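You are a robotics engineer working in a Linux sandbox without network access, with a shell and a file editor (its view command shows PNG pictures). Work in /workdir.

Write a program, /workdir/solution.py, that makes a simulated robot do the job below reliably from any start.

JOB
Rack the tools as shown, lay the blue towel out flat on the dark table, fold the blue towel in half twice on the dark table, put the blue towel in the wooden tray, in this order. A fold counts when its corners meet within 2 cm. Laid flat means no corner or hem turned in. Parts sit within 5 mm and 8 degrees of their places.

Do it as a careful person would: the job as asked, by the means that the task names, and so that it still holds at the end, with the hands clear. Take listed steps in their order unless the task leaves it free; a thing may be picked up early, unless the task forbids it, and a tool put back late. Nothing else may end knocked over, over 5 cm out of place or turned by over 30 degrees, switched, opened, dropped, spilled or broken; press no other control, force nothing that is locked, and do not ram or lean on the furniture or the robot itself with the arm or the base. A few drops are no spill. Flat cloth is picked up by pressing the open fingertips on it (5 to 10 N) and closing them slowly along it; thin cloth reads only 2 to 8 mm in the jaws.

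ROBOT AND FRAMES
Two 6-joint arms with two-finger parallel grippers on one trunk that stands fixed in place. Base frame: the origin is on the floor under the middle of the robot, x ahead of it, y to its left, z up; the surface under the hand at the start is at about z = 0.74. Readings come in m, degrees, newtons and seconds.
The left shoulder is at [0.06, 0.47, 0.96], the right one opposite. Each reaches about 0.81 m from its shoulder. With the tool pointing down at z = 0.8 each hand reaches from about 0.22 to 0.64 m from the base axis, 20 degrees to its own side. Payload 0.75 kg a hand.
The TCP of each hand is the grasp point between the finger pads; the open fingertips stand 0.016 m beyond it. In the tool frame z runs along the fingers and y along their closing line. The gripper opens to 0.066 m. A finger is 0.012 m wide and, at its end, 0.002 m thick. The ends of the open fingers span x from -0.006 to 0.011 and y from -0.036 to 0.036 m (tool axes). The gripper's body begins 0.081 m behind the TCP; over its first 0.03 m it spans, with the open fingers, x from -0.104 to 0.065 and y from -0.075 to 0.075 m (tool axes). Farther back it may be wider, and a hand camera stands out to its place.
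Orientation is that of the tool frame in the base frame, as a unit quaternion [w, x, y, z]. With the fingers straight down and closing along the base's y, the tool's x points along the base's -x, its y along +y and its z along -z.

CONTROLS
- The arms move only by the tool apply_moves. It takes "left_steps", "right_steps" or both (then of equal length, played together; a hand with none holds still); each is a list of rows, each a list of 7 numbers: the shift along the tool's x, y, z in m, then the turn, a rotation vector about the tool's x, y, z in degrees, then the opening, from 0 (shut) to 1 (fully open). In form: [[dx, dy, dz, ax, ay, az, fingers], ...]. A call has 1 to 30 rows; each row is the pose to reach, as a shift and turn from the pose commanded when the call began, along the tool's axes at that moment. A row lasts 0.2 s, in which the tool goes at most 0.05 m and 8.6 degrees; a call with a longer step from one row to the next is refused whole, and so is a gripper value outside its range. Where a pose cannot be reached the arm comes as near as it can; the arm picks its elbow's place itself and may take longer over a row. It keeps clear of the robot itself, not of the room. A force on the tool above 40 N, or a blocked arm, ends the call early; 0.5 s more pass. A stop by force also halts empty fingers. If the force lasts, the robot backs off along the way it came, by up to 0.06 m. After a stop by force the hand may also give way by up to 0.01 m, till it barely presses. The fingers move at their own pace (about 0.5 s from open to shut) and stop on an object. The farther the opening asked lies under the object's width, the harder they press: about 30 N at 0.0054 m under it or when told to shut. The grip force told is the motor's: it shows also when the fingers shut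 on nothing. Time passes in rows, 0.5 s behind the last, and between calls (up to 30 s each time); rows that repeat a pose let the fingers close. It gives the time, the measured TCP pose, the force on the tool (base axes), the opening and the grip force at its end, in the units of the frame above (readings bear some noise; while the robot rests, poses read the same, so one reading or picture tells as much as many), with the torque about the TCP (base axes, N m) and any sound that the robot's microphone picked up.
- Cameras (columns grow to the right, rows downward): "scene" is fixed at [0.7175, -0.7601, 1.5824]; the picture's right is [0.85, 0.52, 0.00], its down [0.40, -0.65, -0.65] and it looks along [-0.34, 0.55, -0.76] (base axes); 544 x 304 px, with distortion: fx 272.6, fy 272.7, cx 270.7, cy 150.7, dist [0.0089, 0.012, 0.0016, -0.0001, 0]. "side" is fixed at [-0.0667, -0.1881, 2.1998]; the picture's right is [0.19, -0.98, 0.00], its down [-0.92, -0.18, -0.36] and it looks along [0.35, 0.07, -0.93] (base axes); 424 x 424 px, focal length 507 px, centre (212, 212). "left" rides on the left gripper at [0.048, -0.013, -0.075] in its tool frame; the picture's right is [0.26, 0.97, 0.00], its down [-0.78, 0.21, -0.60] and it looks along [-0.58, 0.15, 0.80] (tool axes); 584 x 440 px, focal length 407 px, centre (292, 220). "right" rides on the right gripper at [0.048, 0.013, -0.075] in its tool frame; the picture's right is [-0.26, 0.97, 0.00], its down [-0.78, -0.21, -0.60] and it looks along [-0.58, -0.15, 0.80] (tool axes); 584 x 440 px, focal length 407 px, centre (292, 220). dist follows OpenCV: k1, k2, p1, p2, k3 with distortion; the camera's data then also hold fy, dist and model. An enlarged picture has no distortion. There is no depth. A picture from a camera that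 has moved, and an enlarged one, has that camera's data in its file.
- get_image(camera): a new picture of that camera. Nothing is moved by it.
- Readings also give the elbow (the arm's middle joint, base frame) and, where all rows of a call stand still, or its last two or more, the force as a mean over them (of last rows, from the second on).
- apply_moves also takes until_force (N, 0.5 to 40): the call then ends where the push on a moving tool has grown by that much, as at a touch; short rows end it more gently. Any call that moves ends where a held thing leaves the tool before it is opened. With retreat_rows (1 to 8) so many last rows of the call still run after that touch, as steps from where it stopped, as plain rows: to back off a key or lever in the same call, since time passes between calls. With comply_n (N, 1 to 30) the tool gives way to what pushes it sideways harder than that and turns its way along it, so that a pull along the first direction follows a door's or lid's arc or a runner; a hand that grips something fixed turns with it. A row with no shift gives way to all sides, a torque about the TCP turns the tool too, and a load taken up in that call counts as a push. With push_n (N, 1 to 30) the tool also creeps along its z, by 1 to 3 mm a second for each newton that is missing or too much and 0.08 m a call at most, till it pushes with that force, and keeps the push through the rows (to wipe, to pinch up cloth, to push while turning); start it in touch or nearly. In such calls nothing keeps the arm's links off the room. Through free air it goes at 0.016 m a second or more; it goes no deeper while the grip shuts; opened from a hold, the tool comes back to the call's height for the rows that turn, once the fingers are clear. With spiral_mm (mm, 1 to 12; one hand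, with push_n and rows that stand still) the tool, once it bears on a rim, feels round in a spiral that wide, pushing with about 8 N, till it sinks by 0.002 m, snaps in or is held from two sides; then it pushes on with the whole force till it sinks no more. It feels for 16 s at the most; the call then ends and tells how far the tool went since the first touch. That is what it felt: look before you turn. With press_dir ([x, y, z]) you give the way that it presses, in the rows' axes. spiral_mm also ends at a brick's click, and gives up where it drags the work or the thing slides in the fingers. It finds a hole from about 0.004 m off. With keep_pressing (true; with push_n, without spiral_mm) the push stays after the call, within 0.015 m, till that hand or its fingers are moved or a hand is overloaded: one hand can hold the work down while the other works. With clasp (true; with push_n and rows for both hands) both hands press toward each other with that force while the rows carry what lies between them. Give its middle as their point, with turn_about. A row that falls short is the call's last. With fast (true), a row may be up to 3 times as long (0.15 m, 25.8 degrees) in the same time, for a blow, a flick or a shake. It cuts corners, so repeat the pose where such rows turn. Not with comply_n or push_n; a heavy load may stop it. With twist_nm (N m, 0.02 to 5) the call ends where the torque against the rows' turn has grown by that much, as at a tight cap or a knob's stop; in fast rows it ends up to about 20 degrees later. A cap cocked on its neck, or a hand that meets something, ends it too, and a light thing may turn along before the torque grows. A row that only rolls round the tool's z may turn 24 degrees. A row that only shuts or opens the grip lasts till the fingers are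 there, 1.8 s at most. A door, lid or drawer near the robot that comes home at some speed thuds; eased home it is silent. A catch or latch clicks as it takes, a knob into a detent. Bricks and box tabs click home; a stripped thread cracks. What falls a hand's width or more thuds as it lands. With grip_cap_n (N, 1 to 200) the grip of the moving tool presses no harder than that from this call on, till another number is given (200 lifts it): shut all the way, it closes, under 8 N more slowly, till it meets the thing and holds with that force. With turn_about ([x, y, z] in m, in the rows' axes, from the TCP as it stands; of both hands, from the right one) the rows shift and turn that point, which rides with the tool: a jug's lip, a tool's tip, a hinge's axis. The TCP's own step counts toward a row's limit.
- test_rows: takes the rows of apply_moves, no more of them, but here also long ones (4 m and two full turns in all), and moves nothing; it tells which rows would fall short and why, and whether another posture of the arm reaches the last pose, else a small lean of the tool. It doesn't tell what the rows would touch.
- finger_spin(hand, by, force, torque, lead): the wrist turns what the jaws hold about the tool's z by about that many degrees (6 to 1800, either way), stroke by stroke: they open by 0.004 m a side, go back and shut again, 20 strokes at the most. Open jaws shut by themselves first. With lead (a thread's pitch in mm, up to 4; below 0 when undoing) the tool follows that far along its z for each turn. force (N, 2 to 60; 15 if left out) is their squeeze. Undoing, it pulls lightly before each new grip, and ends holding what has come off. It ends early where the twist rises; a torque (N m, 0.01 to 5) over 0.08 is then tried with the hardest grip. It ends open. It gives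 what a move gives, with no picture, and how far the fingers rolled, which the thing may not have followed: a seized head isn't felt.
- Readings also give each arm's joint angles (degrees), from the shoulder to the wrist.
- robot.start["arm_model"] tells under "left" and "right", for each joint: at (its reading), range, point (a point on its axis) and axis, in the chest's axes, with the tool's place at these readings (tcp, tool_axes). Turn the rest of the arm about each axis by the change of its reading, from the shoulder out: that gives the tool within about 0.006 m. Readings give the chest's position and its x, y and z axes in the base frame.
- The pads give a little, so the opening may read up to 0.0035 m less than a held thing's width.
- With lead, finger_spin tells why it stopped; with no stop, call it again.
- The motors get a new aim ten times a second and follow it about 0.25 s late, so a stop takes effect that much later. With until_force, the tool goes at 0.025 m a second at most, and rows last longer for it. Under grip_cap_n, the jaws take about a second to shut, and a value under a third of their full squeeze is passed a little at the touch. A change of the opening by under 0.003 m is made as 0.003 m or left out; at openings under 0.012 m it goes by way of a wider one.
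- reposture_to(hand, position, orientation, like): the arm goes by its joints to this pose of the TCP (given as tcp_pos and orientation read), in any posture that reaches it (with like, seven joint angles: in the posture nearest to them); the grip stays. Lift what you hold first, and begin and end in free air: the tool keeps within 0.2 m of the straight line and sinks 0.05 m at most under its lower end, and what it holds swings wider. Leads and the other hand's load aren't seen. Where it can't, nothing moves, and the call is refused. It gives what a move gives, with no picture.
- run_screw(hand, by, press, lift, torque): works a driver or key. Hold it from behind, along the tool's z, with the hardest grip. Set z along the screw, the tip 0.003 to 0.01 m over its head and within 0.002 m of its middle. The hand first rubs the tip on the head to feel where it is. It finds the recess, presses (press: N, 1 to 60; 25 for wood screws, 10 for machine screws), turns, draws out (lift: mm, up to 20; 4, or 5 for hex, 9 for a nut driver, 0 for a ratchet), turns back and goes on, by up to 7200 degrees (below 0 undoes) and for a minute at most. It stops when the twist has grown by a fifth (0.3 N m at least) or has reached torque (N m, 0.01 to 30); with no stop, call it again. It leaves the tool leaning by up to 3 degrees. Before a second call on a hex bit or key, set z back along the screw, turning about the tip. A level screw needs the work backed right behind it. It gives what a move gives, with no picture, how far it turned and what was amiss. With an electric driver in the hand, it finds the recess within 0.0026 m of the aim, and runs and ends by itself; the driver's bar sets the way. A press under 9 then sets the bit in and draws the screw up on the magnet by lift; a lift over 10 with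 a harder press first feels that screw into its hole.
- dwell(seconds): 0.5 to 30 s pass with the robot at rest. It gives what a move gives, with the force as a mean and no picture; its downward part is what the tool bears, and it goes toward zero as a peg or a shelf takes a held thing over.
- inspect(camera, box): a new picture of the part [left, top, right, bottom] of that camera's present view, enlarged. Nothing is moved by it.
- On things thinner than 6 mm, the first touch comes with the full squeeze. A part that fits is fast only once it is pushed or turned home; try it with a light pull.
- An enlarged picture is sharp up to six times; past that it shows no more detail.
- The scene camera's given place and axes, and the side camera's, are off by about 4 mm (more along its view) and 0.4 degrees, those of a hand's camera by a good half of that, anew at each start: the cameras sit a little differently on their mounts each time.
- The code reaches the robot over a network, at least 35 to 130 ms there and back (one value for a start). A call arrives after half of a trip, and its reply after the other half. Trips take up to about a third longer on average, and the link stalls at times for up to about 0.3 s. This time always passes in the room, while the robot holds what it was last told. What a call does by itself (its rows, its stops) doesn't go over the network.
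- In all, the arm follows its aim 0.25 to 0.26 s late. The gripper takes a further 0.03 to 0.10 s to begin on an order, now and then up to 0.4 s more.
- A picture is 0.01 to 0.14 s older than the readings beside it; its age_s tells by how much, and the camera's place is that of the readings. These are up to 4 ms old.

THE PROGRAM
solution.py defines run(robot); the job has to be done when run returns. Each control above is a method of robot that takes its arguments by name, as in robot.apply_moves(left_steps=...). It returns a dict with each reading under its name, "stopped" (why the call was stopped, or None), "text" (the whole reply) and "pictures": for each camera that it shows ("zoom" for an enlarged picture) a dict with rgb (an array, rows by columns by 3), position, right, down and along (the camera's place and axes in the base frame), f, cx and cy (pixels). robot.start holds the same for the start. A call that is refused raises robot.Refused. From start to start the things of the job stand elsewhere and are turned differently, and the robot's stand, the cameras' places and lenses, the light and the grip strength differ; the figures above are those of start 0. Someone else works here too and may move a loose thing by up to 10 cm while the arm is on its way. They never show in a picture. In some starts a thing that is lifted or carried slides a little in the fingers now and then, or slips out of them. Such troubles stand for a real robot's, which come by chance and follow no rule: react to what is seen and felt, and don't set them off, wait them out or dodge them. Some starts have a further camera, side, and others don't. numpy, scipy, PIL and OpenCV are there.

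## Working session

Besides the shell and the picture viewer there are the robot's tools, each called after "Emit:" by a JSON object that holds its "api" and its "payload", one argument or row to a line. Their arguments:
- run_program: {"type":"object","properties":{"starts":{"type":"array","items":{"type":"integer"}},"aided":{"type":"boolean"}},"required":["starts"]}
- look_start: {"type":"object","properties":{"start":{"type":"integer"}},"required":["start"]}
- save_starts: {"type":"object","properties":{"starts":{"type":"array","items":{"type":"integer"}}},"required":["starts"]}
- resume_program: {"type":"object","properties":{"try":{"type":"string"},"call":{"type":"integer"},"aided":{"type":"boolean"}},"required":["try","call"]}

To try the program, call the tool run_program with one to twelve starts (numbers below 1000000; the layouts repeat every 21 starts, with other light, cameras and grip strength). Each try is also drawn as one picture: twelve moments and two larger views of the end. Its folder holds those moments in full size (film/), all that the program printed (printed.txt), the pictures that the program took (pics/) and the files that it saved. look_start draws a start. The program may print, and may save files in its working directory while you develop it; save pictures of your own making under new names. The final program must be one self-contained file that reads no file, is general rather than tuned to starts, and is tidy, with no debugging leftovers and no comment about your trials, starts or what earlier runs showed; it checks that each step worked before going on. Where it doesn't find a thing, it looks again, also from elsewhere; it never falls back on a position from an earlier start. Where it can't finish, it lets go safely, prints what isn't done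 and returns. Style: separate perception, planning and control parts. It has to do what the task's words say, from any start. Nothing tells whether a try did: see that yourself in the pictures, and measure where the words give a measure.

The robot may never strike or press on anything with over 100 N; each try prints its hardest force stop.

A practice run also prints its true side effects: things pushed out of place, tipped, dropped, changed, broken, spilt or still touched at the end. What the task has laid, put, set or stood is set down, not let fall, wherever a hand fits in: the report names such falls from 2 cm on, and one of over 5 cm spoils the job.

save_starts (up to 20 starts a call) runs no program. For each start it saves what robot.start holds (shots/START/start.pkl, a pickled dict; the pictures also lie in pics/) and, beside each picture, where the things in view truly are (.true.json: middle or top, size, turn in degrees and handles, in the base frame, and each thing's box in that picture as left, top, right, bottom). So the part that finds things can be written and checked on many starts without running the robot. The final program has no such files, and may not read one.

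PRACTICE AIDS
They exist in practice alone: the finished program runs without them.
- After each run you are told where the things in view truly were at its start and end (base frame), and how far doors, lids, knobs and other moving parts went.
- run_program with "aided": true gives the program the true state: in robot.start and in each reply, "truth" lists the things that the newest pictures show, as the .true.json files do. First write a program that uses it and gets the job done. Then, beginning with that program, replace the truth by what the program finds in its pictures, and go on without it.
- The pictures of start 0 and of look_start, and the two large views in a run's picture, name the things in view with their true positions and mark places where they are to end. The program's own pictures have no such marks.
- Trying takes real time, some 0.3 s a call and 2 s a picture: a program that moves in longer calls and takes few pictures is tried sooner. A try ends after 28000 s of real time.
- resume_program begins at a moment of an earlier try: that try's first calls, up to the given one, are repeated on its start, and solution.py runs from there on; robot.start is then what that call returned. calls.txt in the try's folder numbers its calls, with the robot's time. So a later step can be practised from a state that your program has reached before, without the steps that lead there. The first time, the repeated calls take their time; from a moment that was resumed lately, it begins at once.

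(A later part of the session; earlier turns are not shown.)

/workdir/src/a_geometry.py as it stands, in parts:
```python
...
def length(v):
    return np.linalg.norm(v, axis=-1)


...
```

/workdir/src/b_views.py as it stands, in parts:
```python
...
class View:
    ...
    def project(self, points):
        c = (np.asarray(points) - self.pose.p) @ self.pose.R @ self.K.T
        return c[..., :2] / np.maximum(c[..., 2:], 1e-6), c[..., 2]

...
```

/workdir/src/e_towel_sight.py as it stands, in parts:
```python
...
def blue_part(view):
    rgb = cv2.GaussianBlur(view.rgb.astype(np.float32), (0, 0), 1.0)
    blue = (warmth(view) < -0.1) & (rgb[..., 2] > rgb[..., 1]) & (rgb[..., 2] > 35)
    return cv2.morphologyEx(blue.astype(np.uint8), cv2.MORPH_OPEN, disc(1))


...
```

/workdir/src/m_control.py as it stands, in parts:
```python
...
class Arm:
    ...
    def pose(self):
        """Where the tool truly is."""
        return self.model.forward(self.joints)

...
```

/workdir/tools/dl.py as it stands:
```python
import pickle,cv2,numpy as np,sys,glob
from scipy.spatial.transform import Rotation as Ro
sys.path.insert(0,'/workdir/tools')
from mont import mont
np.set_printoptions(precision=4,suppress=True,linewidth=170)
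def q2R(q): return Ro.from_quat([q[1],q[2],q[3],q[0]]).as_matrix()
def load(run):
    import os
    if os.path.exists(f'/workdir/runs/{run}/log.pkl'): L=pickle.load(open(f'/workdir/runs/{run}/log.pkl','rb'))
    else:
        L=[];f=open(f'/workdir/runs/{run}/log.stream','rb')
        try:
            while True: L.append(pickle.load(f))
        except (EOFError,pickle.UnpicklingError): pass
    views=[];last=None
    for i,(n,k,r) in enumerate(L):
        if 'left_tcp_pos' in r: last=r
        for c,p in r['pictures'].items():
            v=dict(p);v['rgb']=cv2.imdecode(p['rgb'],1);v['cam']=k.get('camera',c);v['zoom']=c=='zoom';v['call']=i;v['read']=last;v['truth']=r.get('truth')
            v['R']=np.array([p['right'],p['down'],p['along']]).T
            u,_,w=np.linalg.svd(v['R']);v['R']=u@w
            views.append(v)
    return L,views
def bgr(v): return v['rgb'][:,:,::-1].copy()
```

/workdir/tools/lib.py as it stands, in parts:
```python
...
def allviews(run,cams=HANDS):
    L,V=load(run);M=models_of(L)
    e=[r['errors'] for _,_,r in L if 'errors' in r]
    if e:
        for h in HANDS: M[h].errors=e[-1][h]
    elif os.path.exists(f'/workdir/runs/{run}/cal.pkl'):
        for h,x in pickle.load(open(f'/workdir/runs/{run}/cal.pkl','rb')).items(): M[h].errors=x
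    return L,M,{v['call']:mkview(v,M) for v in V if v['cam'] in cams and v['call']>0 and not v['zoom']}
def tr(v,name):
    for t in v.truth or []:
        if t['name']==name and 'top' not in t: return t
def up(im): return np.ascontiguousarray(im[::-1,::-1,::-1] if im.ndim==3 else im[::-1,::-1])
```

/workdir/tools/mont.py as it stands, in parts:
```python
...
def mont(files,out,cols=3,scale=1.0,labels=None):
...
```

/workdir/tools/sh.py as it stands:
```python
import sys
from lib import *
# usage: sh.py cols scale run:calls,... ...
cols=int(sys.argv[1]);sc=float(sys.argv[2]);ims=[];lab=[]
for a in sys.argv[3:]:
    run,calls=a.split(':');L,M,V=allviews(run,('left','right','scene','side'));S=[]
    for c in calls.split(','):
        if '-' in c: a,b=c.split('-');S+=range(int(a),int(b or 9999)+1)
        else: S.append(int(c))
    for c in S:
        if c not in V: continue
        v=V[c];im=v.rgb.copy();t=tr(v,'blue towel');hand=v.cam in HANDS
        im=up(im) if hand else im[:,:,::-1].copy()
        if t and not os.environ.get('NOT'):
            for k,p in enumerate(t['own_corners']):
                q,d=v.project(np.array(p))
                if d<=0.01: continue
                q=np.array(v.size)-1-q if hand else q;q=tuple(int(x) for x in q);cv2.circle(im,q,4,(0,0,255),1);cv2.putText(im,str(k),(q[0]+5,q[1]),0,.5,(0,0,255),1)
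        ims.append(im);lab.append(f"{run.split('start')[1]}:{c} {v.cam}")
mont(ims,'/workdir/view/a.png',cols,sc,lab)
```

Emit:
{"api": "run_program", "payload": {
  "starts": [14,5,7,18],
  "aided": true
}}

```text
start 14: the program ran to its end; ended at 194 s after 100 calls; force stops 0; side effects: bar towel is still touched; picture: runs/008_start14/film.png
truly, at the start (base frame, m): tool stand middle [0.61, 0.401, 0.766], turned 94.0 degrees; small shaker middle [0.394, 0.551, 0.789], turned 128.0 degrees; copper jigger middle [0.36, 0.415, 0.776], turned -30.0 degrees; walnut muddler middle [0.629, 0.554, 0.816], turned -174.0 degrees; short bar spoon middle [0.285, 0.378, 0.757], turned -90.0 degrees; strainer top middle [0.457, 0.412, 0.764], turned -64.0 degrees; shaker cap middle [0.456, 0.268, 0.751], turned 134.0 degrees; blue towel middle [0.626, -0.235, 0.76], its own corners [[0.631, -0.317, 0.744], [0.729, -0.297, 0.741], [0.647, -0.231, 0.798], [0.505, -0.257, 0.741]], 23% lying open; dark table top [0.63, 0.1, 0.74], turned -90.0 degrees; wooden tray top [0.372, -0.237, 0.746], turned -88.0 degrees; wooden tray middle [0.372, -0.237, 0.755], turned -88.0 degrees; spoon rest middle [0.285, 0.382, 0.748], turned -90.0 degrees
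truly, at the end (base frame, m): tool stand middle [0.61, 0.401, 0.766], turned 94.0 degrees; small shaker middle [0.394, 0.551, 0.789], turned 128.0 degrees; copper jigger middle [0.36, 0.415, 0.776], turned -30.0 degrees; walnut muddler middle [0.629, 0.554, 0.816], turned -174.0 degrees; short bar spoon middle [0.285, 0.378, 0.757], turned -90.0 degrees; strainer top middle [0.457, 0.412, 0.764], turned -64.0 degrees; shaker cap middle [0.456, 0.268, 0.751], turned 134.0 degrees; blue towel middle [0.426, 0.174, 1.017], its own corners [[0.396, 0.209, 1.179], [0.477, 0.21, 0.985], [0.433, 0.15, 0.801], [0.439, 0.135, 0.917]], 11% lying open; dark table top [0.63, 0.1, 0.74], turned -90.0 degrees; wooden tray top [0.372, -0.237, 0.746], turned -88.0 degrees; wooden tray middle [0.372, -0.237, 0.755], turned -88.0 degrees
wall 715 cpu 3

start 5: the program ran to its end; ended at 194 s after 97 calls; force stops 0; side effects: bar towel is still touched; picture: runs/008_start5/film.png
truly, at the start (base frame, m): tool stand middle [0.597, 0.318, 0.766], turned -91.0 degrees; small shaker middle [0.485, 0.576, 0.789], turned 4.0 degrees; copper jigger middle [0.478, 0.213, 0.776], turned 84.0 degrees; walnut muddler middle [0.361, 0.4, 0.816], turned -65.0 degrees; short bar spoon middle [0.304, 0.413, 0.757], turned -87.0 degrees; strainer top middle [0.469, 0.411, 0.764], turned 60.0 degrees; shaker cap middle [0.407, 0.491, 0.751], turned 174.0 degrees; blue towel middle [0.644, -0.284, 0.76], its own corners [[0.679, -0.314, 0.741], [0.74, -0.245, 0.741], [0.662, -0.233, 0.786], [0.547, -0.405, 0.742]], 23% lying open; dark table top [0.63, 0.0, 0.74], turned -90.0 degrees; wooden tray top [0.386, -0.382, 0.746], turned -87.0 degrees; spoon rest middle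 [0.304, 0.418, 0.748], turned -87.0 degrees
truly, at the end (base frame, m): tool stand middle [0.597, 0.318, 0.766], turned -91.0 degrees; small shaker middle [0.485, 0.576, 0.789], turned 4.0 degrees; copper jigger middle [0.478, 0.213, 0.776], turned 84.0 degrees; walnut muddler middle [0.361, 0.4, 0.816], turned -65.0 degrees; short bar spoon middle [0.304, 0.413, 0.757], turned -87.0 degrees; strainer top middle [0.469, 0.411, 0.764], turned 60.0 degrees; shaker cap middle [0.407, 0.491, 0.751], turned 174.0 degrees; blue towel middle [0.429, -0.115, 1.014], its own corners [[0.481, -0.176, 0.895], [0.39, -0.063, 0.804], [0.468, -0.144, 0.983], [0.407, -0.165, 1.21]], 14% lying open; dark table top [0.63, 0.0, 0.74], turned -90.0 degrees; wooden tray top [0.386, -0.382, 0.746], turned -87.0 degrees; spoon rest middle [0.304, 0.418, 0.748], turned -87.0 degrees
wall 613 cpu 3

start 7: the program ran to its end; ended at 153 s after 80 calls; force stops 0; side effects: bar towel is still touched; picture: runs/008_start7/film.png
truly, at the start (base frame, m): tool stand middle [0.589, 0.232, 0.766], turned 106.0 degrees; small shaker middle [0.436, 0.151, 0.789], turned -167.0 degrees; copper jigger middle [0.566, 0.514, 0.776], turned 152.0 degrees; walnut muddler middle [0.513, 0.417, 0.816], turned 57.0 degrees; short bar spoon middle [0.293, 0.318, 0.757], turned -91.0 degrees; strainer top middle [0.452, 0.247, 0.764], turned -67.0 degrees; shaker cap middle [0.357, 0.331, 0.751], turned 112.0 degrees; blue towel middle [0.653, -0.302, 0.76], its own corners [[0.707, -0.349, 0.742], [0.746, -0.25, 0.752], [0.662, -0.241, 0.781], [0.595, -0.405, 0.741]], 19% lying open; dark table top [0.63, 0.0, 0.74], turned -90.0 degrees; wooden tray top [0.38, -0.399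, 0.746], turned -94.0 degrees; wooden tray middle [0.38, -0.399, 0.755], turned -94.0 degrees
truly, at the end (base frame, m): tool stand middle [0.589, 0.232, 0.766], turned 106.0 degrees; small shaker middle [0.436, 0.151, 0.789], turned -167.0 degrees; copper jigger middle [0.566, 0.514, 0.776], turned 152.0 degrees; walnut muddler middle [0.513, 0.417, 0.816], turned 57.0 degrees; short bar spoon middle [0.293, 0.318, 0.757], turned -91.0 degrees; strainer top middle [0.452, 0.247, 0.764], turned -67.0 degrees; shaker cap middle [0.357, 0.331, 0.751], turned 112.0 degrees; blue towel middle [0.42, -0.2, 0.925], its own corners [[0.418, -0.152, 0.747], [0.471, -0.215, 0.809], [0.392, -0.244, 1.092], [0.5, -0.252, 0.918]], 12% lying open; dark table top [0.63, 0.0, 0.74], turned -90.0 degrees; wooden tray top [0.38, -0.399, 0.746], turned -94.0 degrees; spoon rest middle [0.293, 0.323, 0.748], turned -91.0 degrees; wooden tray middle [0.38, -0.399, 0.755], turned -94.0 degrees
^^^
  File "solution.py", line 1047, in take_end
    target = model.forward(self.level_posture(hand, place, np.arange(70, 116, 5), 97))
                           ~~~~~~~~~~~~~~~~~~^^^^^^^^^^^^^^^^^^^^^^^^^^^^^^^^^^^^^^^^
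  File "solution.py", line 1007, in level_posture
    raise Trouble("the %s arm cannot hold the towel there" % hand)
<run_path>.Trouble: the left arm cannot hold the towel there

wall 541 cpu 2

start 18: the program ran to its end; ended at 61 s after 28 calls; force stops 0; side effects: bar towel is still touched; picture: runs/008_start18/film.png
truly, at the start (base frame, m): tool stand middle [0.559, 0.438, 0.766], turned -72.0 degrees; small shaker middle [0.523, 0.185, 0.789], turned -18.0 degrees; copper jigger middle [0.375, 0.421, 0.776], turned 101.0 degrees; walnut muddler middle [0.41, 0.535, 0.816], turned 24.0 degrees; short bar spoon middle [0.318, 0.263, 0.757], turned -82.0 degrees; strainer top middle [0.417, 0.233, 0.764], turned 6.0 degrees; shaker cap middle [0.339, 0.529, 0.751], turned -34.0 degrees; blue towel middle [0.632, -0.368, 0.76], its own corners [[0.662, -0.415, 0.741], [0.733, -0.332, 0.741], [0.726, -0.373, 0.766], [0.528, -0.458, 0.741]], 25% lying open; dark table top [0.63, 0.0, 0.74], turned -90.0 degrees; wooden tray top [0.39, -0.36, 0.746], turned -90.0 degrees; spoon rest middle [0.317, 0.268, 0.748], turned -82.0 degrees; wooden tray middle [0.39, -0.36, 0.755], turned -90.0 degrees
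truly, at the end (base frame, m): tool stand middle [0.559, 0.438, 0.766], turned -72.0 degrees; small shaker middle [0.523, 0.185, 0.789], turned -18.0 degrees; copper jigger middle [0.375, 0.421, 0.776], turned 101.0 degrees; walnut muddler middle [0.41, 0.535, 0.816], turned 24.0 degrees; short bar spoon middle [0.318, 0.263, 0.757], turned -82.0 degrees; strainer top middle [0.417, 0.233, 0.764], turned 6.0 degrees; shaker cap middle [0.339, 0.529, 0.751], turned -34.0 degrees; blue towel middle [0.273, -0.021, 0.936], its own corners [[0.282, 0.058, 0.788], [0.271, 0.186, 1.017], [0.267, -0.082, 0.809], [0.29, -0.199, 0.983]], 21% lying open; dark table top [0.63, 0.0, 0.74], turned -90.0 degrees; wooden tray top [0.39, -0.36, 0.746], turned -90.0 degrees; spoon rest middle [0.317, 0.268, 0.748], turned -82.0 degrees; wooden tray middle [0.39, -0.36, 0.755], turned -90.0 degrees
,z,t): return {h:W.level_posture(h,np.array([x,y0+SIDE[h]*(span-.02)/2,z]),np.arange(0,91,5),t) for h in HANDS}
                               ~~~~~~~~~~~~~~~^^^^^^^^^^^^^^^^^^^^^^^^^^^^^^^^^^^^^^^^^^^^^^^^^^^^^^^^^^^^^^^
  File "solution.py", line 1007, in level_posture
    raise Trouble("the %s arm cannot hold the towel there" % hand)
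<run_path>.Trouble: the left arm cannot hold the towel there

wall 180 cpu 1
```

```bash
cd /workdir && cat runs/008_start18/o.txt | head -12; head -32 runs/008_start5/o.txt | cut -c1-220;  grep -E "end \(|span" runs/008_start{14,7}/o.txt | cut -c1-220; python3 tools/sh.py 4 .7 008_start18:13-30 008_start5:13-40
```

```text
[0 0s] [ 0.42 -0.02]
[4 8s] area 0.02491425 [ 0.6156 -0.3767] [ 662 -415  741] [ 733 -332  741] [ 726 -373  766] [ 528 -458  741] open 0.25
[9 19s] pressed right pos [ 541.5 -442.7  758. ] lag [3.  5.  9.7] F [-6.8 -1.  16.3] w 0.0398 0.0
[10 27s] pinched right pos [ 545.7 -438.8  758.3] lag [ 7.1  8.8 10. ] F [-1.8  1.1 12.1] w 0.0035 4.6
[18 47s] end (array([0.4576, 0.0356, 0.894 ]), array([0.4563, 0.0312, 0.9122])) [400 -35 947] [448  37 874] [ 463  -50 1090] [ 437  -13 1298] open 0.15
[21 53s] at end [0.4563 0.0312 0.9122] left pos [455.6  31.3 912.3] lag [-1.1  1.2  2.9] F [-2.9  4.3  2.5] w 0.0659 0.0
[23 54s] shut left pos [455.3  30.5 911.4] lag [-1.4  0.5  2. ] F [-2.2  2.9  2.1] w 0.002 32.5
[23 54s] span 0.3866713245098893
[26 59s] [420  67 895] [ 399  189 1110] [403 -80 923] [ 431 -202 1093] open 0.2
[28 61s] [282  58 788] [ 271  186 1017] [268 -81 809] [ 290 -199  983] open 0.21
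[28 61s] Traceback (most recent call last):
  File "solution.py", line 1124, in run
[0 0s] [ 0.42 -0.02]
[4 6s] area 0.02453175 [ 0.6292 -0.2977] [ 679 -314  741] [ 740 -245  741] [ 662 -233  786] [ 547 -405  742] open 0.23
[9 16s] pressed right pos [ 560.6 -396.3  757.9] lag [2.5 4.2 9.4] F [-5.  -0.1 13.1] w 0.0396 0.2
[10 21s] pinched right pos [ 563.8 -394.1  758.3] lag [5.7 6.4 9.9] F [ 0.5  1.2 10.7] w 0.0019 33.2
[18 42s] end (array([ 0.4098, -0.0395,  0.914 ]), array([ 0.4189, -0.0324,  0.9319])) [420  67 956] [420 -60 884] [ 411   44 1107] [ 427  -15 1300] open 0.13
[21 47s] at end [ 0.4189 -0.0324  0.9319] left pos [417.7 -32.4 931.3] lag [-1.   0.8  1.8] F [-3.7  2.2  3.3] w 0.066 0.0
[23 49s] shut left pos [418.9 -32.4 929.8] lag [0.2 0.9 0.3] F [-2.5  3.   1.5] w 0.0018 32.0
[23 49s] span 0.3664514627890543
[33 70s] end (array([ 0.3601, -0.0309,  0.962 ]), array([ 0.36  , -0.0283,  0.98  ])) [ 470  -23 1201] [ 436   -9 1253] [450 -70 989] [361 -44 956] open 0.12
[36 75s] at end [ 0.36   -0.0283  0.98  ] right pos [360.7 -28.6 979. ] lag [ 0.1 -1.5  2.5] F [-2.  -2.8  2. ] w 0.0655 0.1
[38 77s] shut right pos [361.1 -28.4 978.5] lag [ 0.5 -1.3  2. ] F [-1.6 -3.1  1. ] w 0.0 23.4
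[46 92s] end (array([ 0.3566, -0.0317,  0.962 ]), array([ 0.3568, -0.029 ,  0.98  ])) [ 472  -24 1200] [ 436  -10 1253] [450 -70 988] [358 -45 956] open 0.12
[49 98s] at end [ 0.3568 -0.029   0.98  ] right pos [357.2 -30.2 980. ] lag [-1.1 -1.7  2.5] F [-2.8 -3.2  1.2] w 0.0656 0.1
[51 104s] shut right pos [357.7 -29.1 978.8] lag [-0.7 -0.5  1.4] F [-1.7 -2.7  1.9] w 0.0 0.0
[59 119s] end (array([ 0.3566, -0.0325,  0.958 ]), array([ 0.3564, -0.0289,  0.976 ])) [ 472  -25 1199] [ 436  -10 1252] [451 -70 987] [358 -45 955] open 0.13
[62 124s] at end [ 0.3564 -0.0289  0.976 ] right pos [356.1 -28.2 976.4] lag [-0.4 -1.6  2.9] F [-2.3 -3.5  1.3] w 0.0659 0.1
[64 126s] shut right pos [356.4 -27.6 974.9] lag [-0.1 -1.   1.5] F [-1.8 -3.   2. ] w 0.0024 32.7
[64 126s] span 0.3248274526829118
[74 147s] end (array([0.3786, 0.0252, 0.906 ]), array([0.3872, 0.0279, 0.9241])) [470  61 986] [376  20 901] [ 470   53 1106] [ 440  -16 1282] open 0.14
[77 153s] at end [0.3872 0.0279 0.9241] left pos [388.   28.3 923.3] lag [-0.2  1.5  2.3] F [-2.1  3.8  2.6] w 0.066 0.1
[79 155s] shut left pos [388.2  28.1 922.7] lag [-0.   1.3  1.7] F [-2.   3.1  2.1] w 0.0016 30.7
[79 155s] span 0.37404409771664143
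[89 176s] end (array([ 0.3799, -0.0666,  0.91  ]), array([ 0.3778, -0.0555,  0.9281])) [ 424    3 1115] [ 414   -9 1281] [433 -81 978] [370 -76 905] open 0.14
[92 182s] at end [ 0.3778 -0.0555  0.9281] right pos [379.7 -56.4 927.9] lag [ 0.9 -0.7  3. ] F [-2.7 -2.7  2. ] w 0.0656 0.1
[94 188s] shut right pos [380.2 -55.8 925.5] lag [ 1.3 -0.1  0.6] F [-1.3 -1.9  0.6] w 0.0019 11.4
[94 188s] span 0.371213446746781
runs/008_start14/o.txt:[18 39s] end (array([0.3986, 0.0288, 0.914 ]), array([0.4054, 0.0342, 0.932 ])) [395  34 891] [475 116 947] [ 385   55 1280] [ 475   71 1135] open 0.1
runs/008_start14/o.txt:[23 46s] span 0.3694199168548515
runs/008_start14/o.txt:[34 68s] end (array([0.3691, 0.0546, 0.938 ]), array([0.3617, 0.059 , 0.9561])) [ 403   76 1267] [ 440   78 1180] [376  49 932] [ 482   47 1014] open 0.1
runs/008_start14/o.txt:[47 90s] end (array([0.3575, 0.0538, 0.946 ]), array([0.3612, 0.0579, 0.9643])) [ 404   75 1267] [ 438   83 1182] [365  41 937] [ 477   49 1012] open 0.1
runs/008_start14/o.txt:[52 97s] span 0.33378773430874237
runs/008_start14/o.txt:[62 119s] end (array([0.4184, 0.1346, 0.914 ]), array([0.4209, 0.1262, 0.9328])) [408 137 893] [345  66 976] [ 407   33 1303] [ 391   57 1118] open 0.1
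runs/008_start14/o.txt:[67 126s] span 0.3567402046498948
runs/008_start14/o.txt:[77 147s] end (array([0.434 , 0.0508, 0.91  ]), array([0.431 , 0.0447, 0.9282])) [ 415   83 1269] [ 488   29 1095] [440  47 903] [ 472   87 1025] open 0.07
runs/008_start14/o.txt:[82 158s] span 0.3662075260983076
runs/008_start14/o.txt:[92 180s] end (array([0.4532, 0.1296, 0.91  ]), array([0.4499, 0.1178, 0.9283])) [457 147 878] [458  -4 979] [ 434   72 1266] [ 410  124 1084] open 0.11
runs/008_start14/o.txt:[97 188s] span 0.3608168260933747
runs/008_start7/o.txt:[18 41s] end (array([ 0.4236, -0.0705,  0.978 ]), array([ 0.4139, -0.0768,  0.996 ])) [379 -94 982] [482 -49 932] [ 405  -53 1126] [ 483  -57 1293] open 0.14
runs/008_start7/o.txt:[23 48s] span 0.3003488781758101
runs/008_start7/o.txt:[33 69s] end (array([ 0.408 , -0.1571,  0.962 ]), array([ 0.3997, -0.1535,  0.9803])) [ 419  -74 1293] [ 487 -134 1183] [ 474 -134  937] [413 -36 990] open 0.13
runs/008_start7/o.txt:[38 76s] span 0.33249456862978594
runs/008_start7/o.txt:[49 98s] end (array([ 0.4542, -0.0782,  0.958 ]), array([ 0.4467, -0.0722,  0.9759])) [466 -84 950] [424 -15 982] [ 456  -58 1230] [ 455  -55 1178] open 0.11
runs/008_start7/o.txt:[54 105s] span 0.3230077239463128
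runs/008_start7/o.txt:[64 124s] end (array([ 0.4159, -0.14  ,  0.894 ]), array([ 0.4199, -0.1413,  0.9121])) [ 436  -97 1258] [ 361 -124 1118] [ 410 -137  885] [430 -44 970] open 0.1
runs/008_start7/o.txt:[69 132s] span 0.372806369092007
runs/008_start7/o.txt:[80 153s] end (array([ 0.4965, -0.3461,  0.754 ]), array([ 0.4962, -0.3388,  0.772 ])) [ 418 -152  747] [ 471 -215  809] [ 392 -244 1092] [ 500 -252  918] open 0.12
runs/008_start7/o.txt:    span=W.hold_diagonal(h)
```

View /workdir/view/a.png

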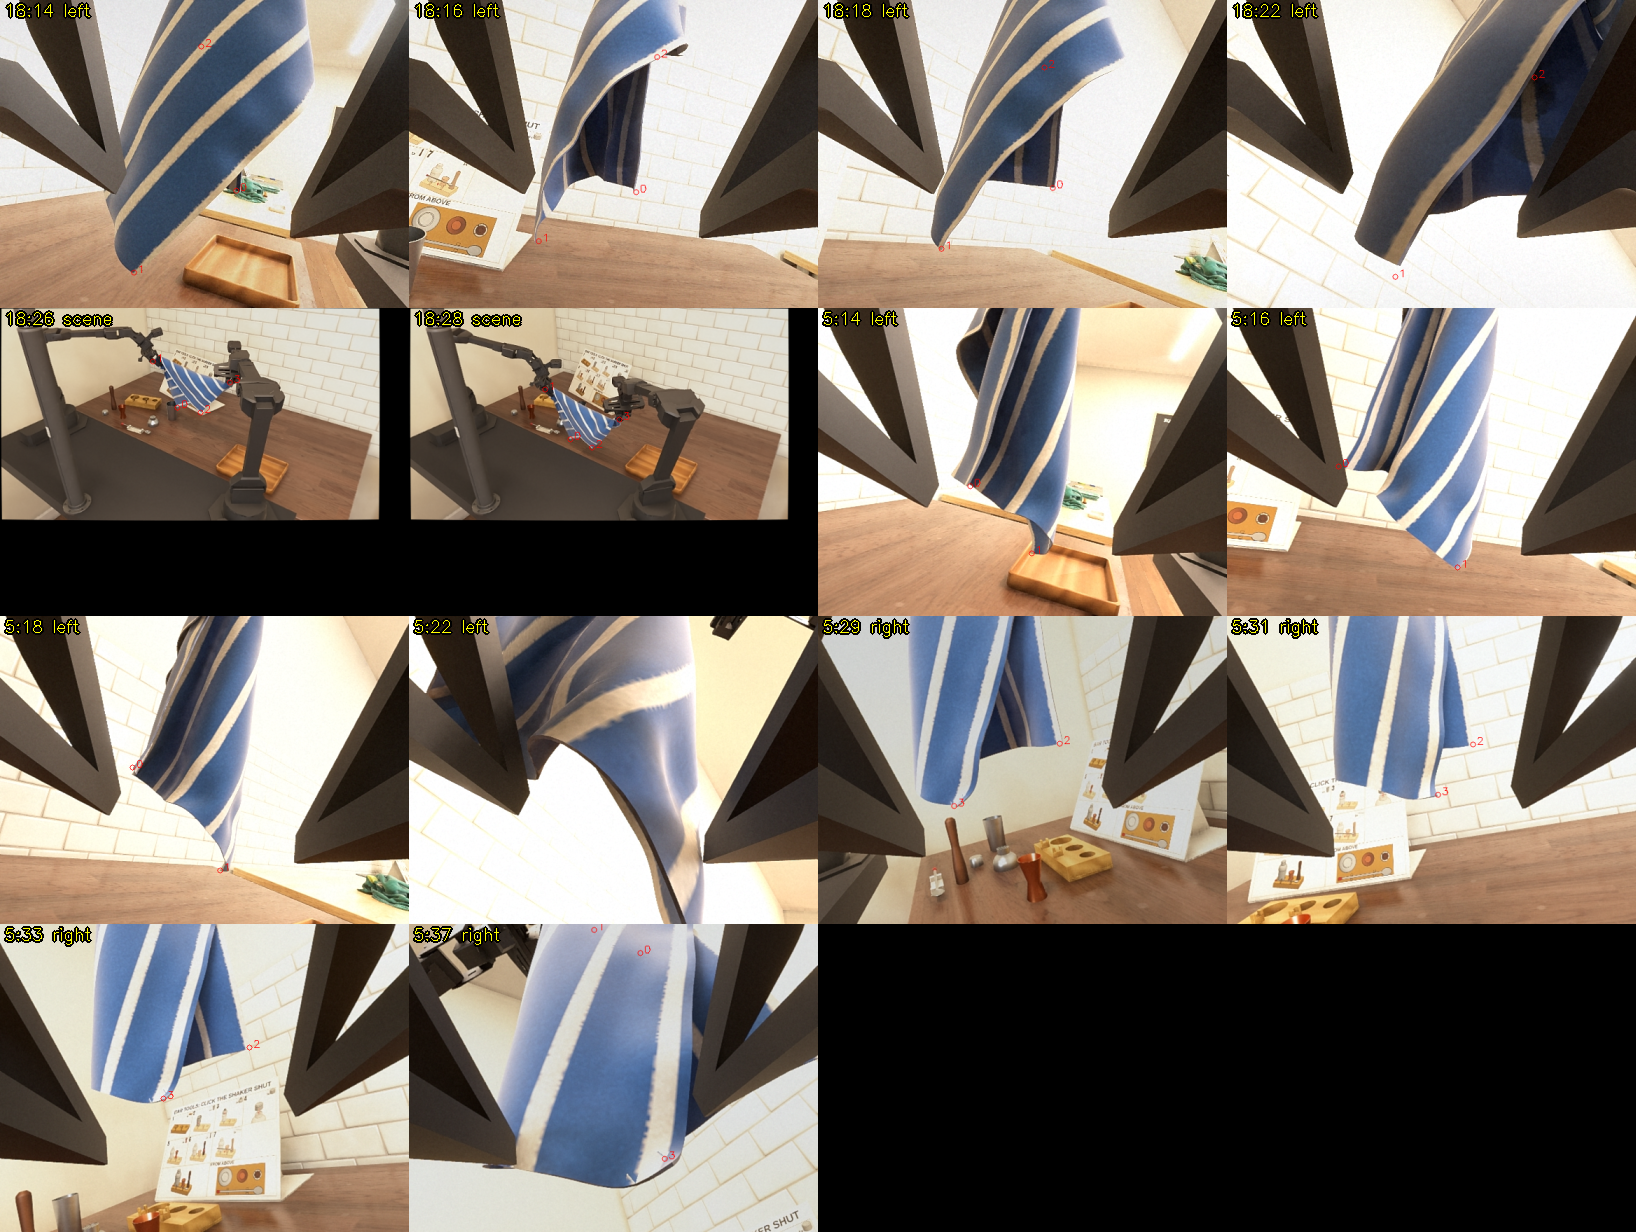

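```bash
cd /workdir && cat > /tmp/a.py <<'E'
import sys;sys.path.insert(0,'/workdir/tools')
from lib import *
ims=[];lab=[]
for run,cs in (('008_start18',(14,16,18)),('008_start5',(14,16,18,55,57,59)),('008_start14',(14,16,18)),('008_start7',(14,16,18))):
    L,M,V=allviews(run)
    for c in cs:
        v=V[c];C=np.array(tr(v,'blue towel')['own_corners']);lo=C[np.argmin(C[:,2])];print(run,c,lo,v.pose.p,length(lo-v.pose.p).round(2))
        q=v.project(lo)[0].astype(int);im=v.rgb.copy();b=blue_part(v);im[cv2.morphologyEx(b,cv2.MORPH_GRADIENT,np.ones((2,2),np.uint8))>0]=(255,0,0);im[v.clear==0]//=2;cv2.circle(im,tuple(q),3,(0,160,0),1)
        im=np.pad(im,((200,200),(200,200),(0,0)))[q[1]+170:q[1]+330,q[0]+120:q[0]+280];ims.append(up(im));lab.append(f'{run[9:]}:{c}')
mont(ims,'/workdir/view/a.png',6,1.7,lab)
E
python3 /tmp/a.py
```

```text
008_start18 14 [0.451 0.04  0.874] [0.357  0.2463 0.9816] 0.25
008_start18 16 [0.448 0.037 0.874] [0.1606 0.0556 0.9822] 0.31
008_start18 18 [0.448 0.037 0.874] [0.2309 0.1802 0.9314] 0.27
008_start5 14 [ 0.409 -0.053  0.883] [0.3592 0.2406 0.9833] 0.31
008_start5 16 [ 0.414 -0.058  0.884] [0.1657 0.0559 0.9826] 0.29
008_start5 18 [ 0.42  -0.06   0.884] [0.2356 0.1772 0.9351] 0.3
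008_start5 55 [ 0.358 -0.045  0.955] [ 0.3461 -0.2757  0.9748] 0.23
008_start5 57 [ 0.357 -0.045  0.955] [ 0.1647 -0.0847  0.9795] 0.2
008_start5 59 [ 0.358 -0.045  0.955] [ 0.2301 -0.2076  0.9328] 0.21
008_start14 14 [0.396 0.034 0.89 ] [0.3405 0.3078 0.9768] 0.29
008_start14 16 [0.395 0.034 0.891] [0.1653 0.1099 0.9777] 0.26
008_start14 18 [0.395 0.034 0.891] [0.2234 0.2342 0.9316] 0.27
008_start7 14 [ 0.482 -0.043  0.931] [0.3745 0.1787 0.9727] 0.25
008_start7 16 [ 0.482 -0.048  0.932] [0.1772 0.0084 0.9694] 0.31
008_start7 18 [ 0.482 -0.049  0.932] [0.2348 0.0993 0.9435] 0.29
```

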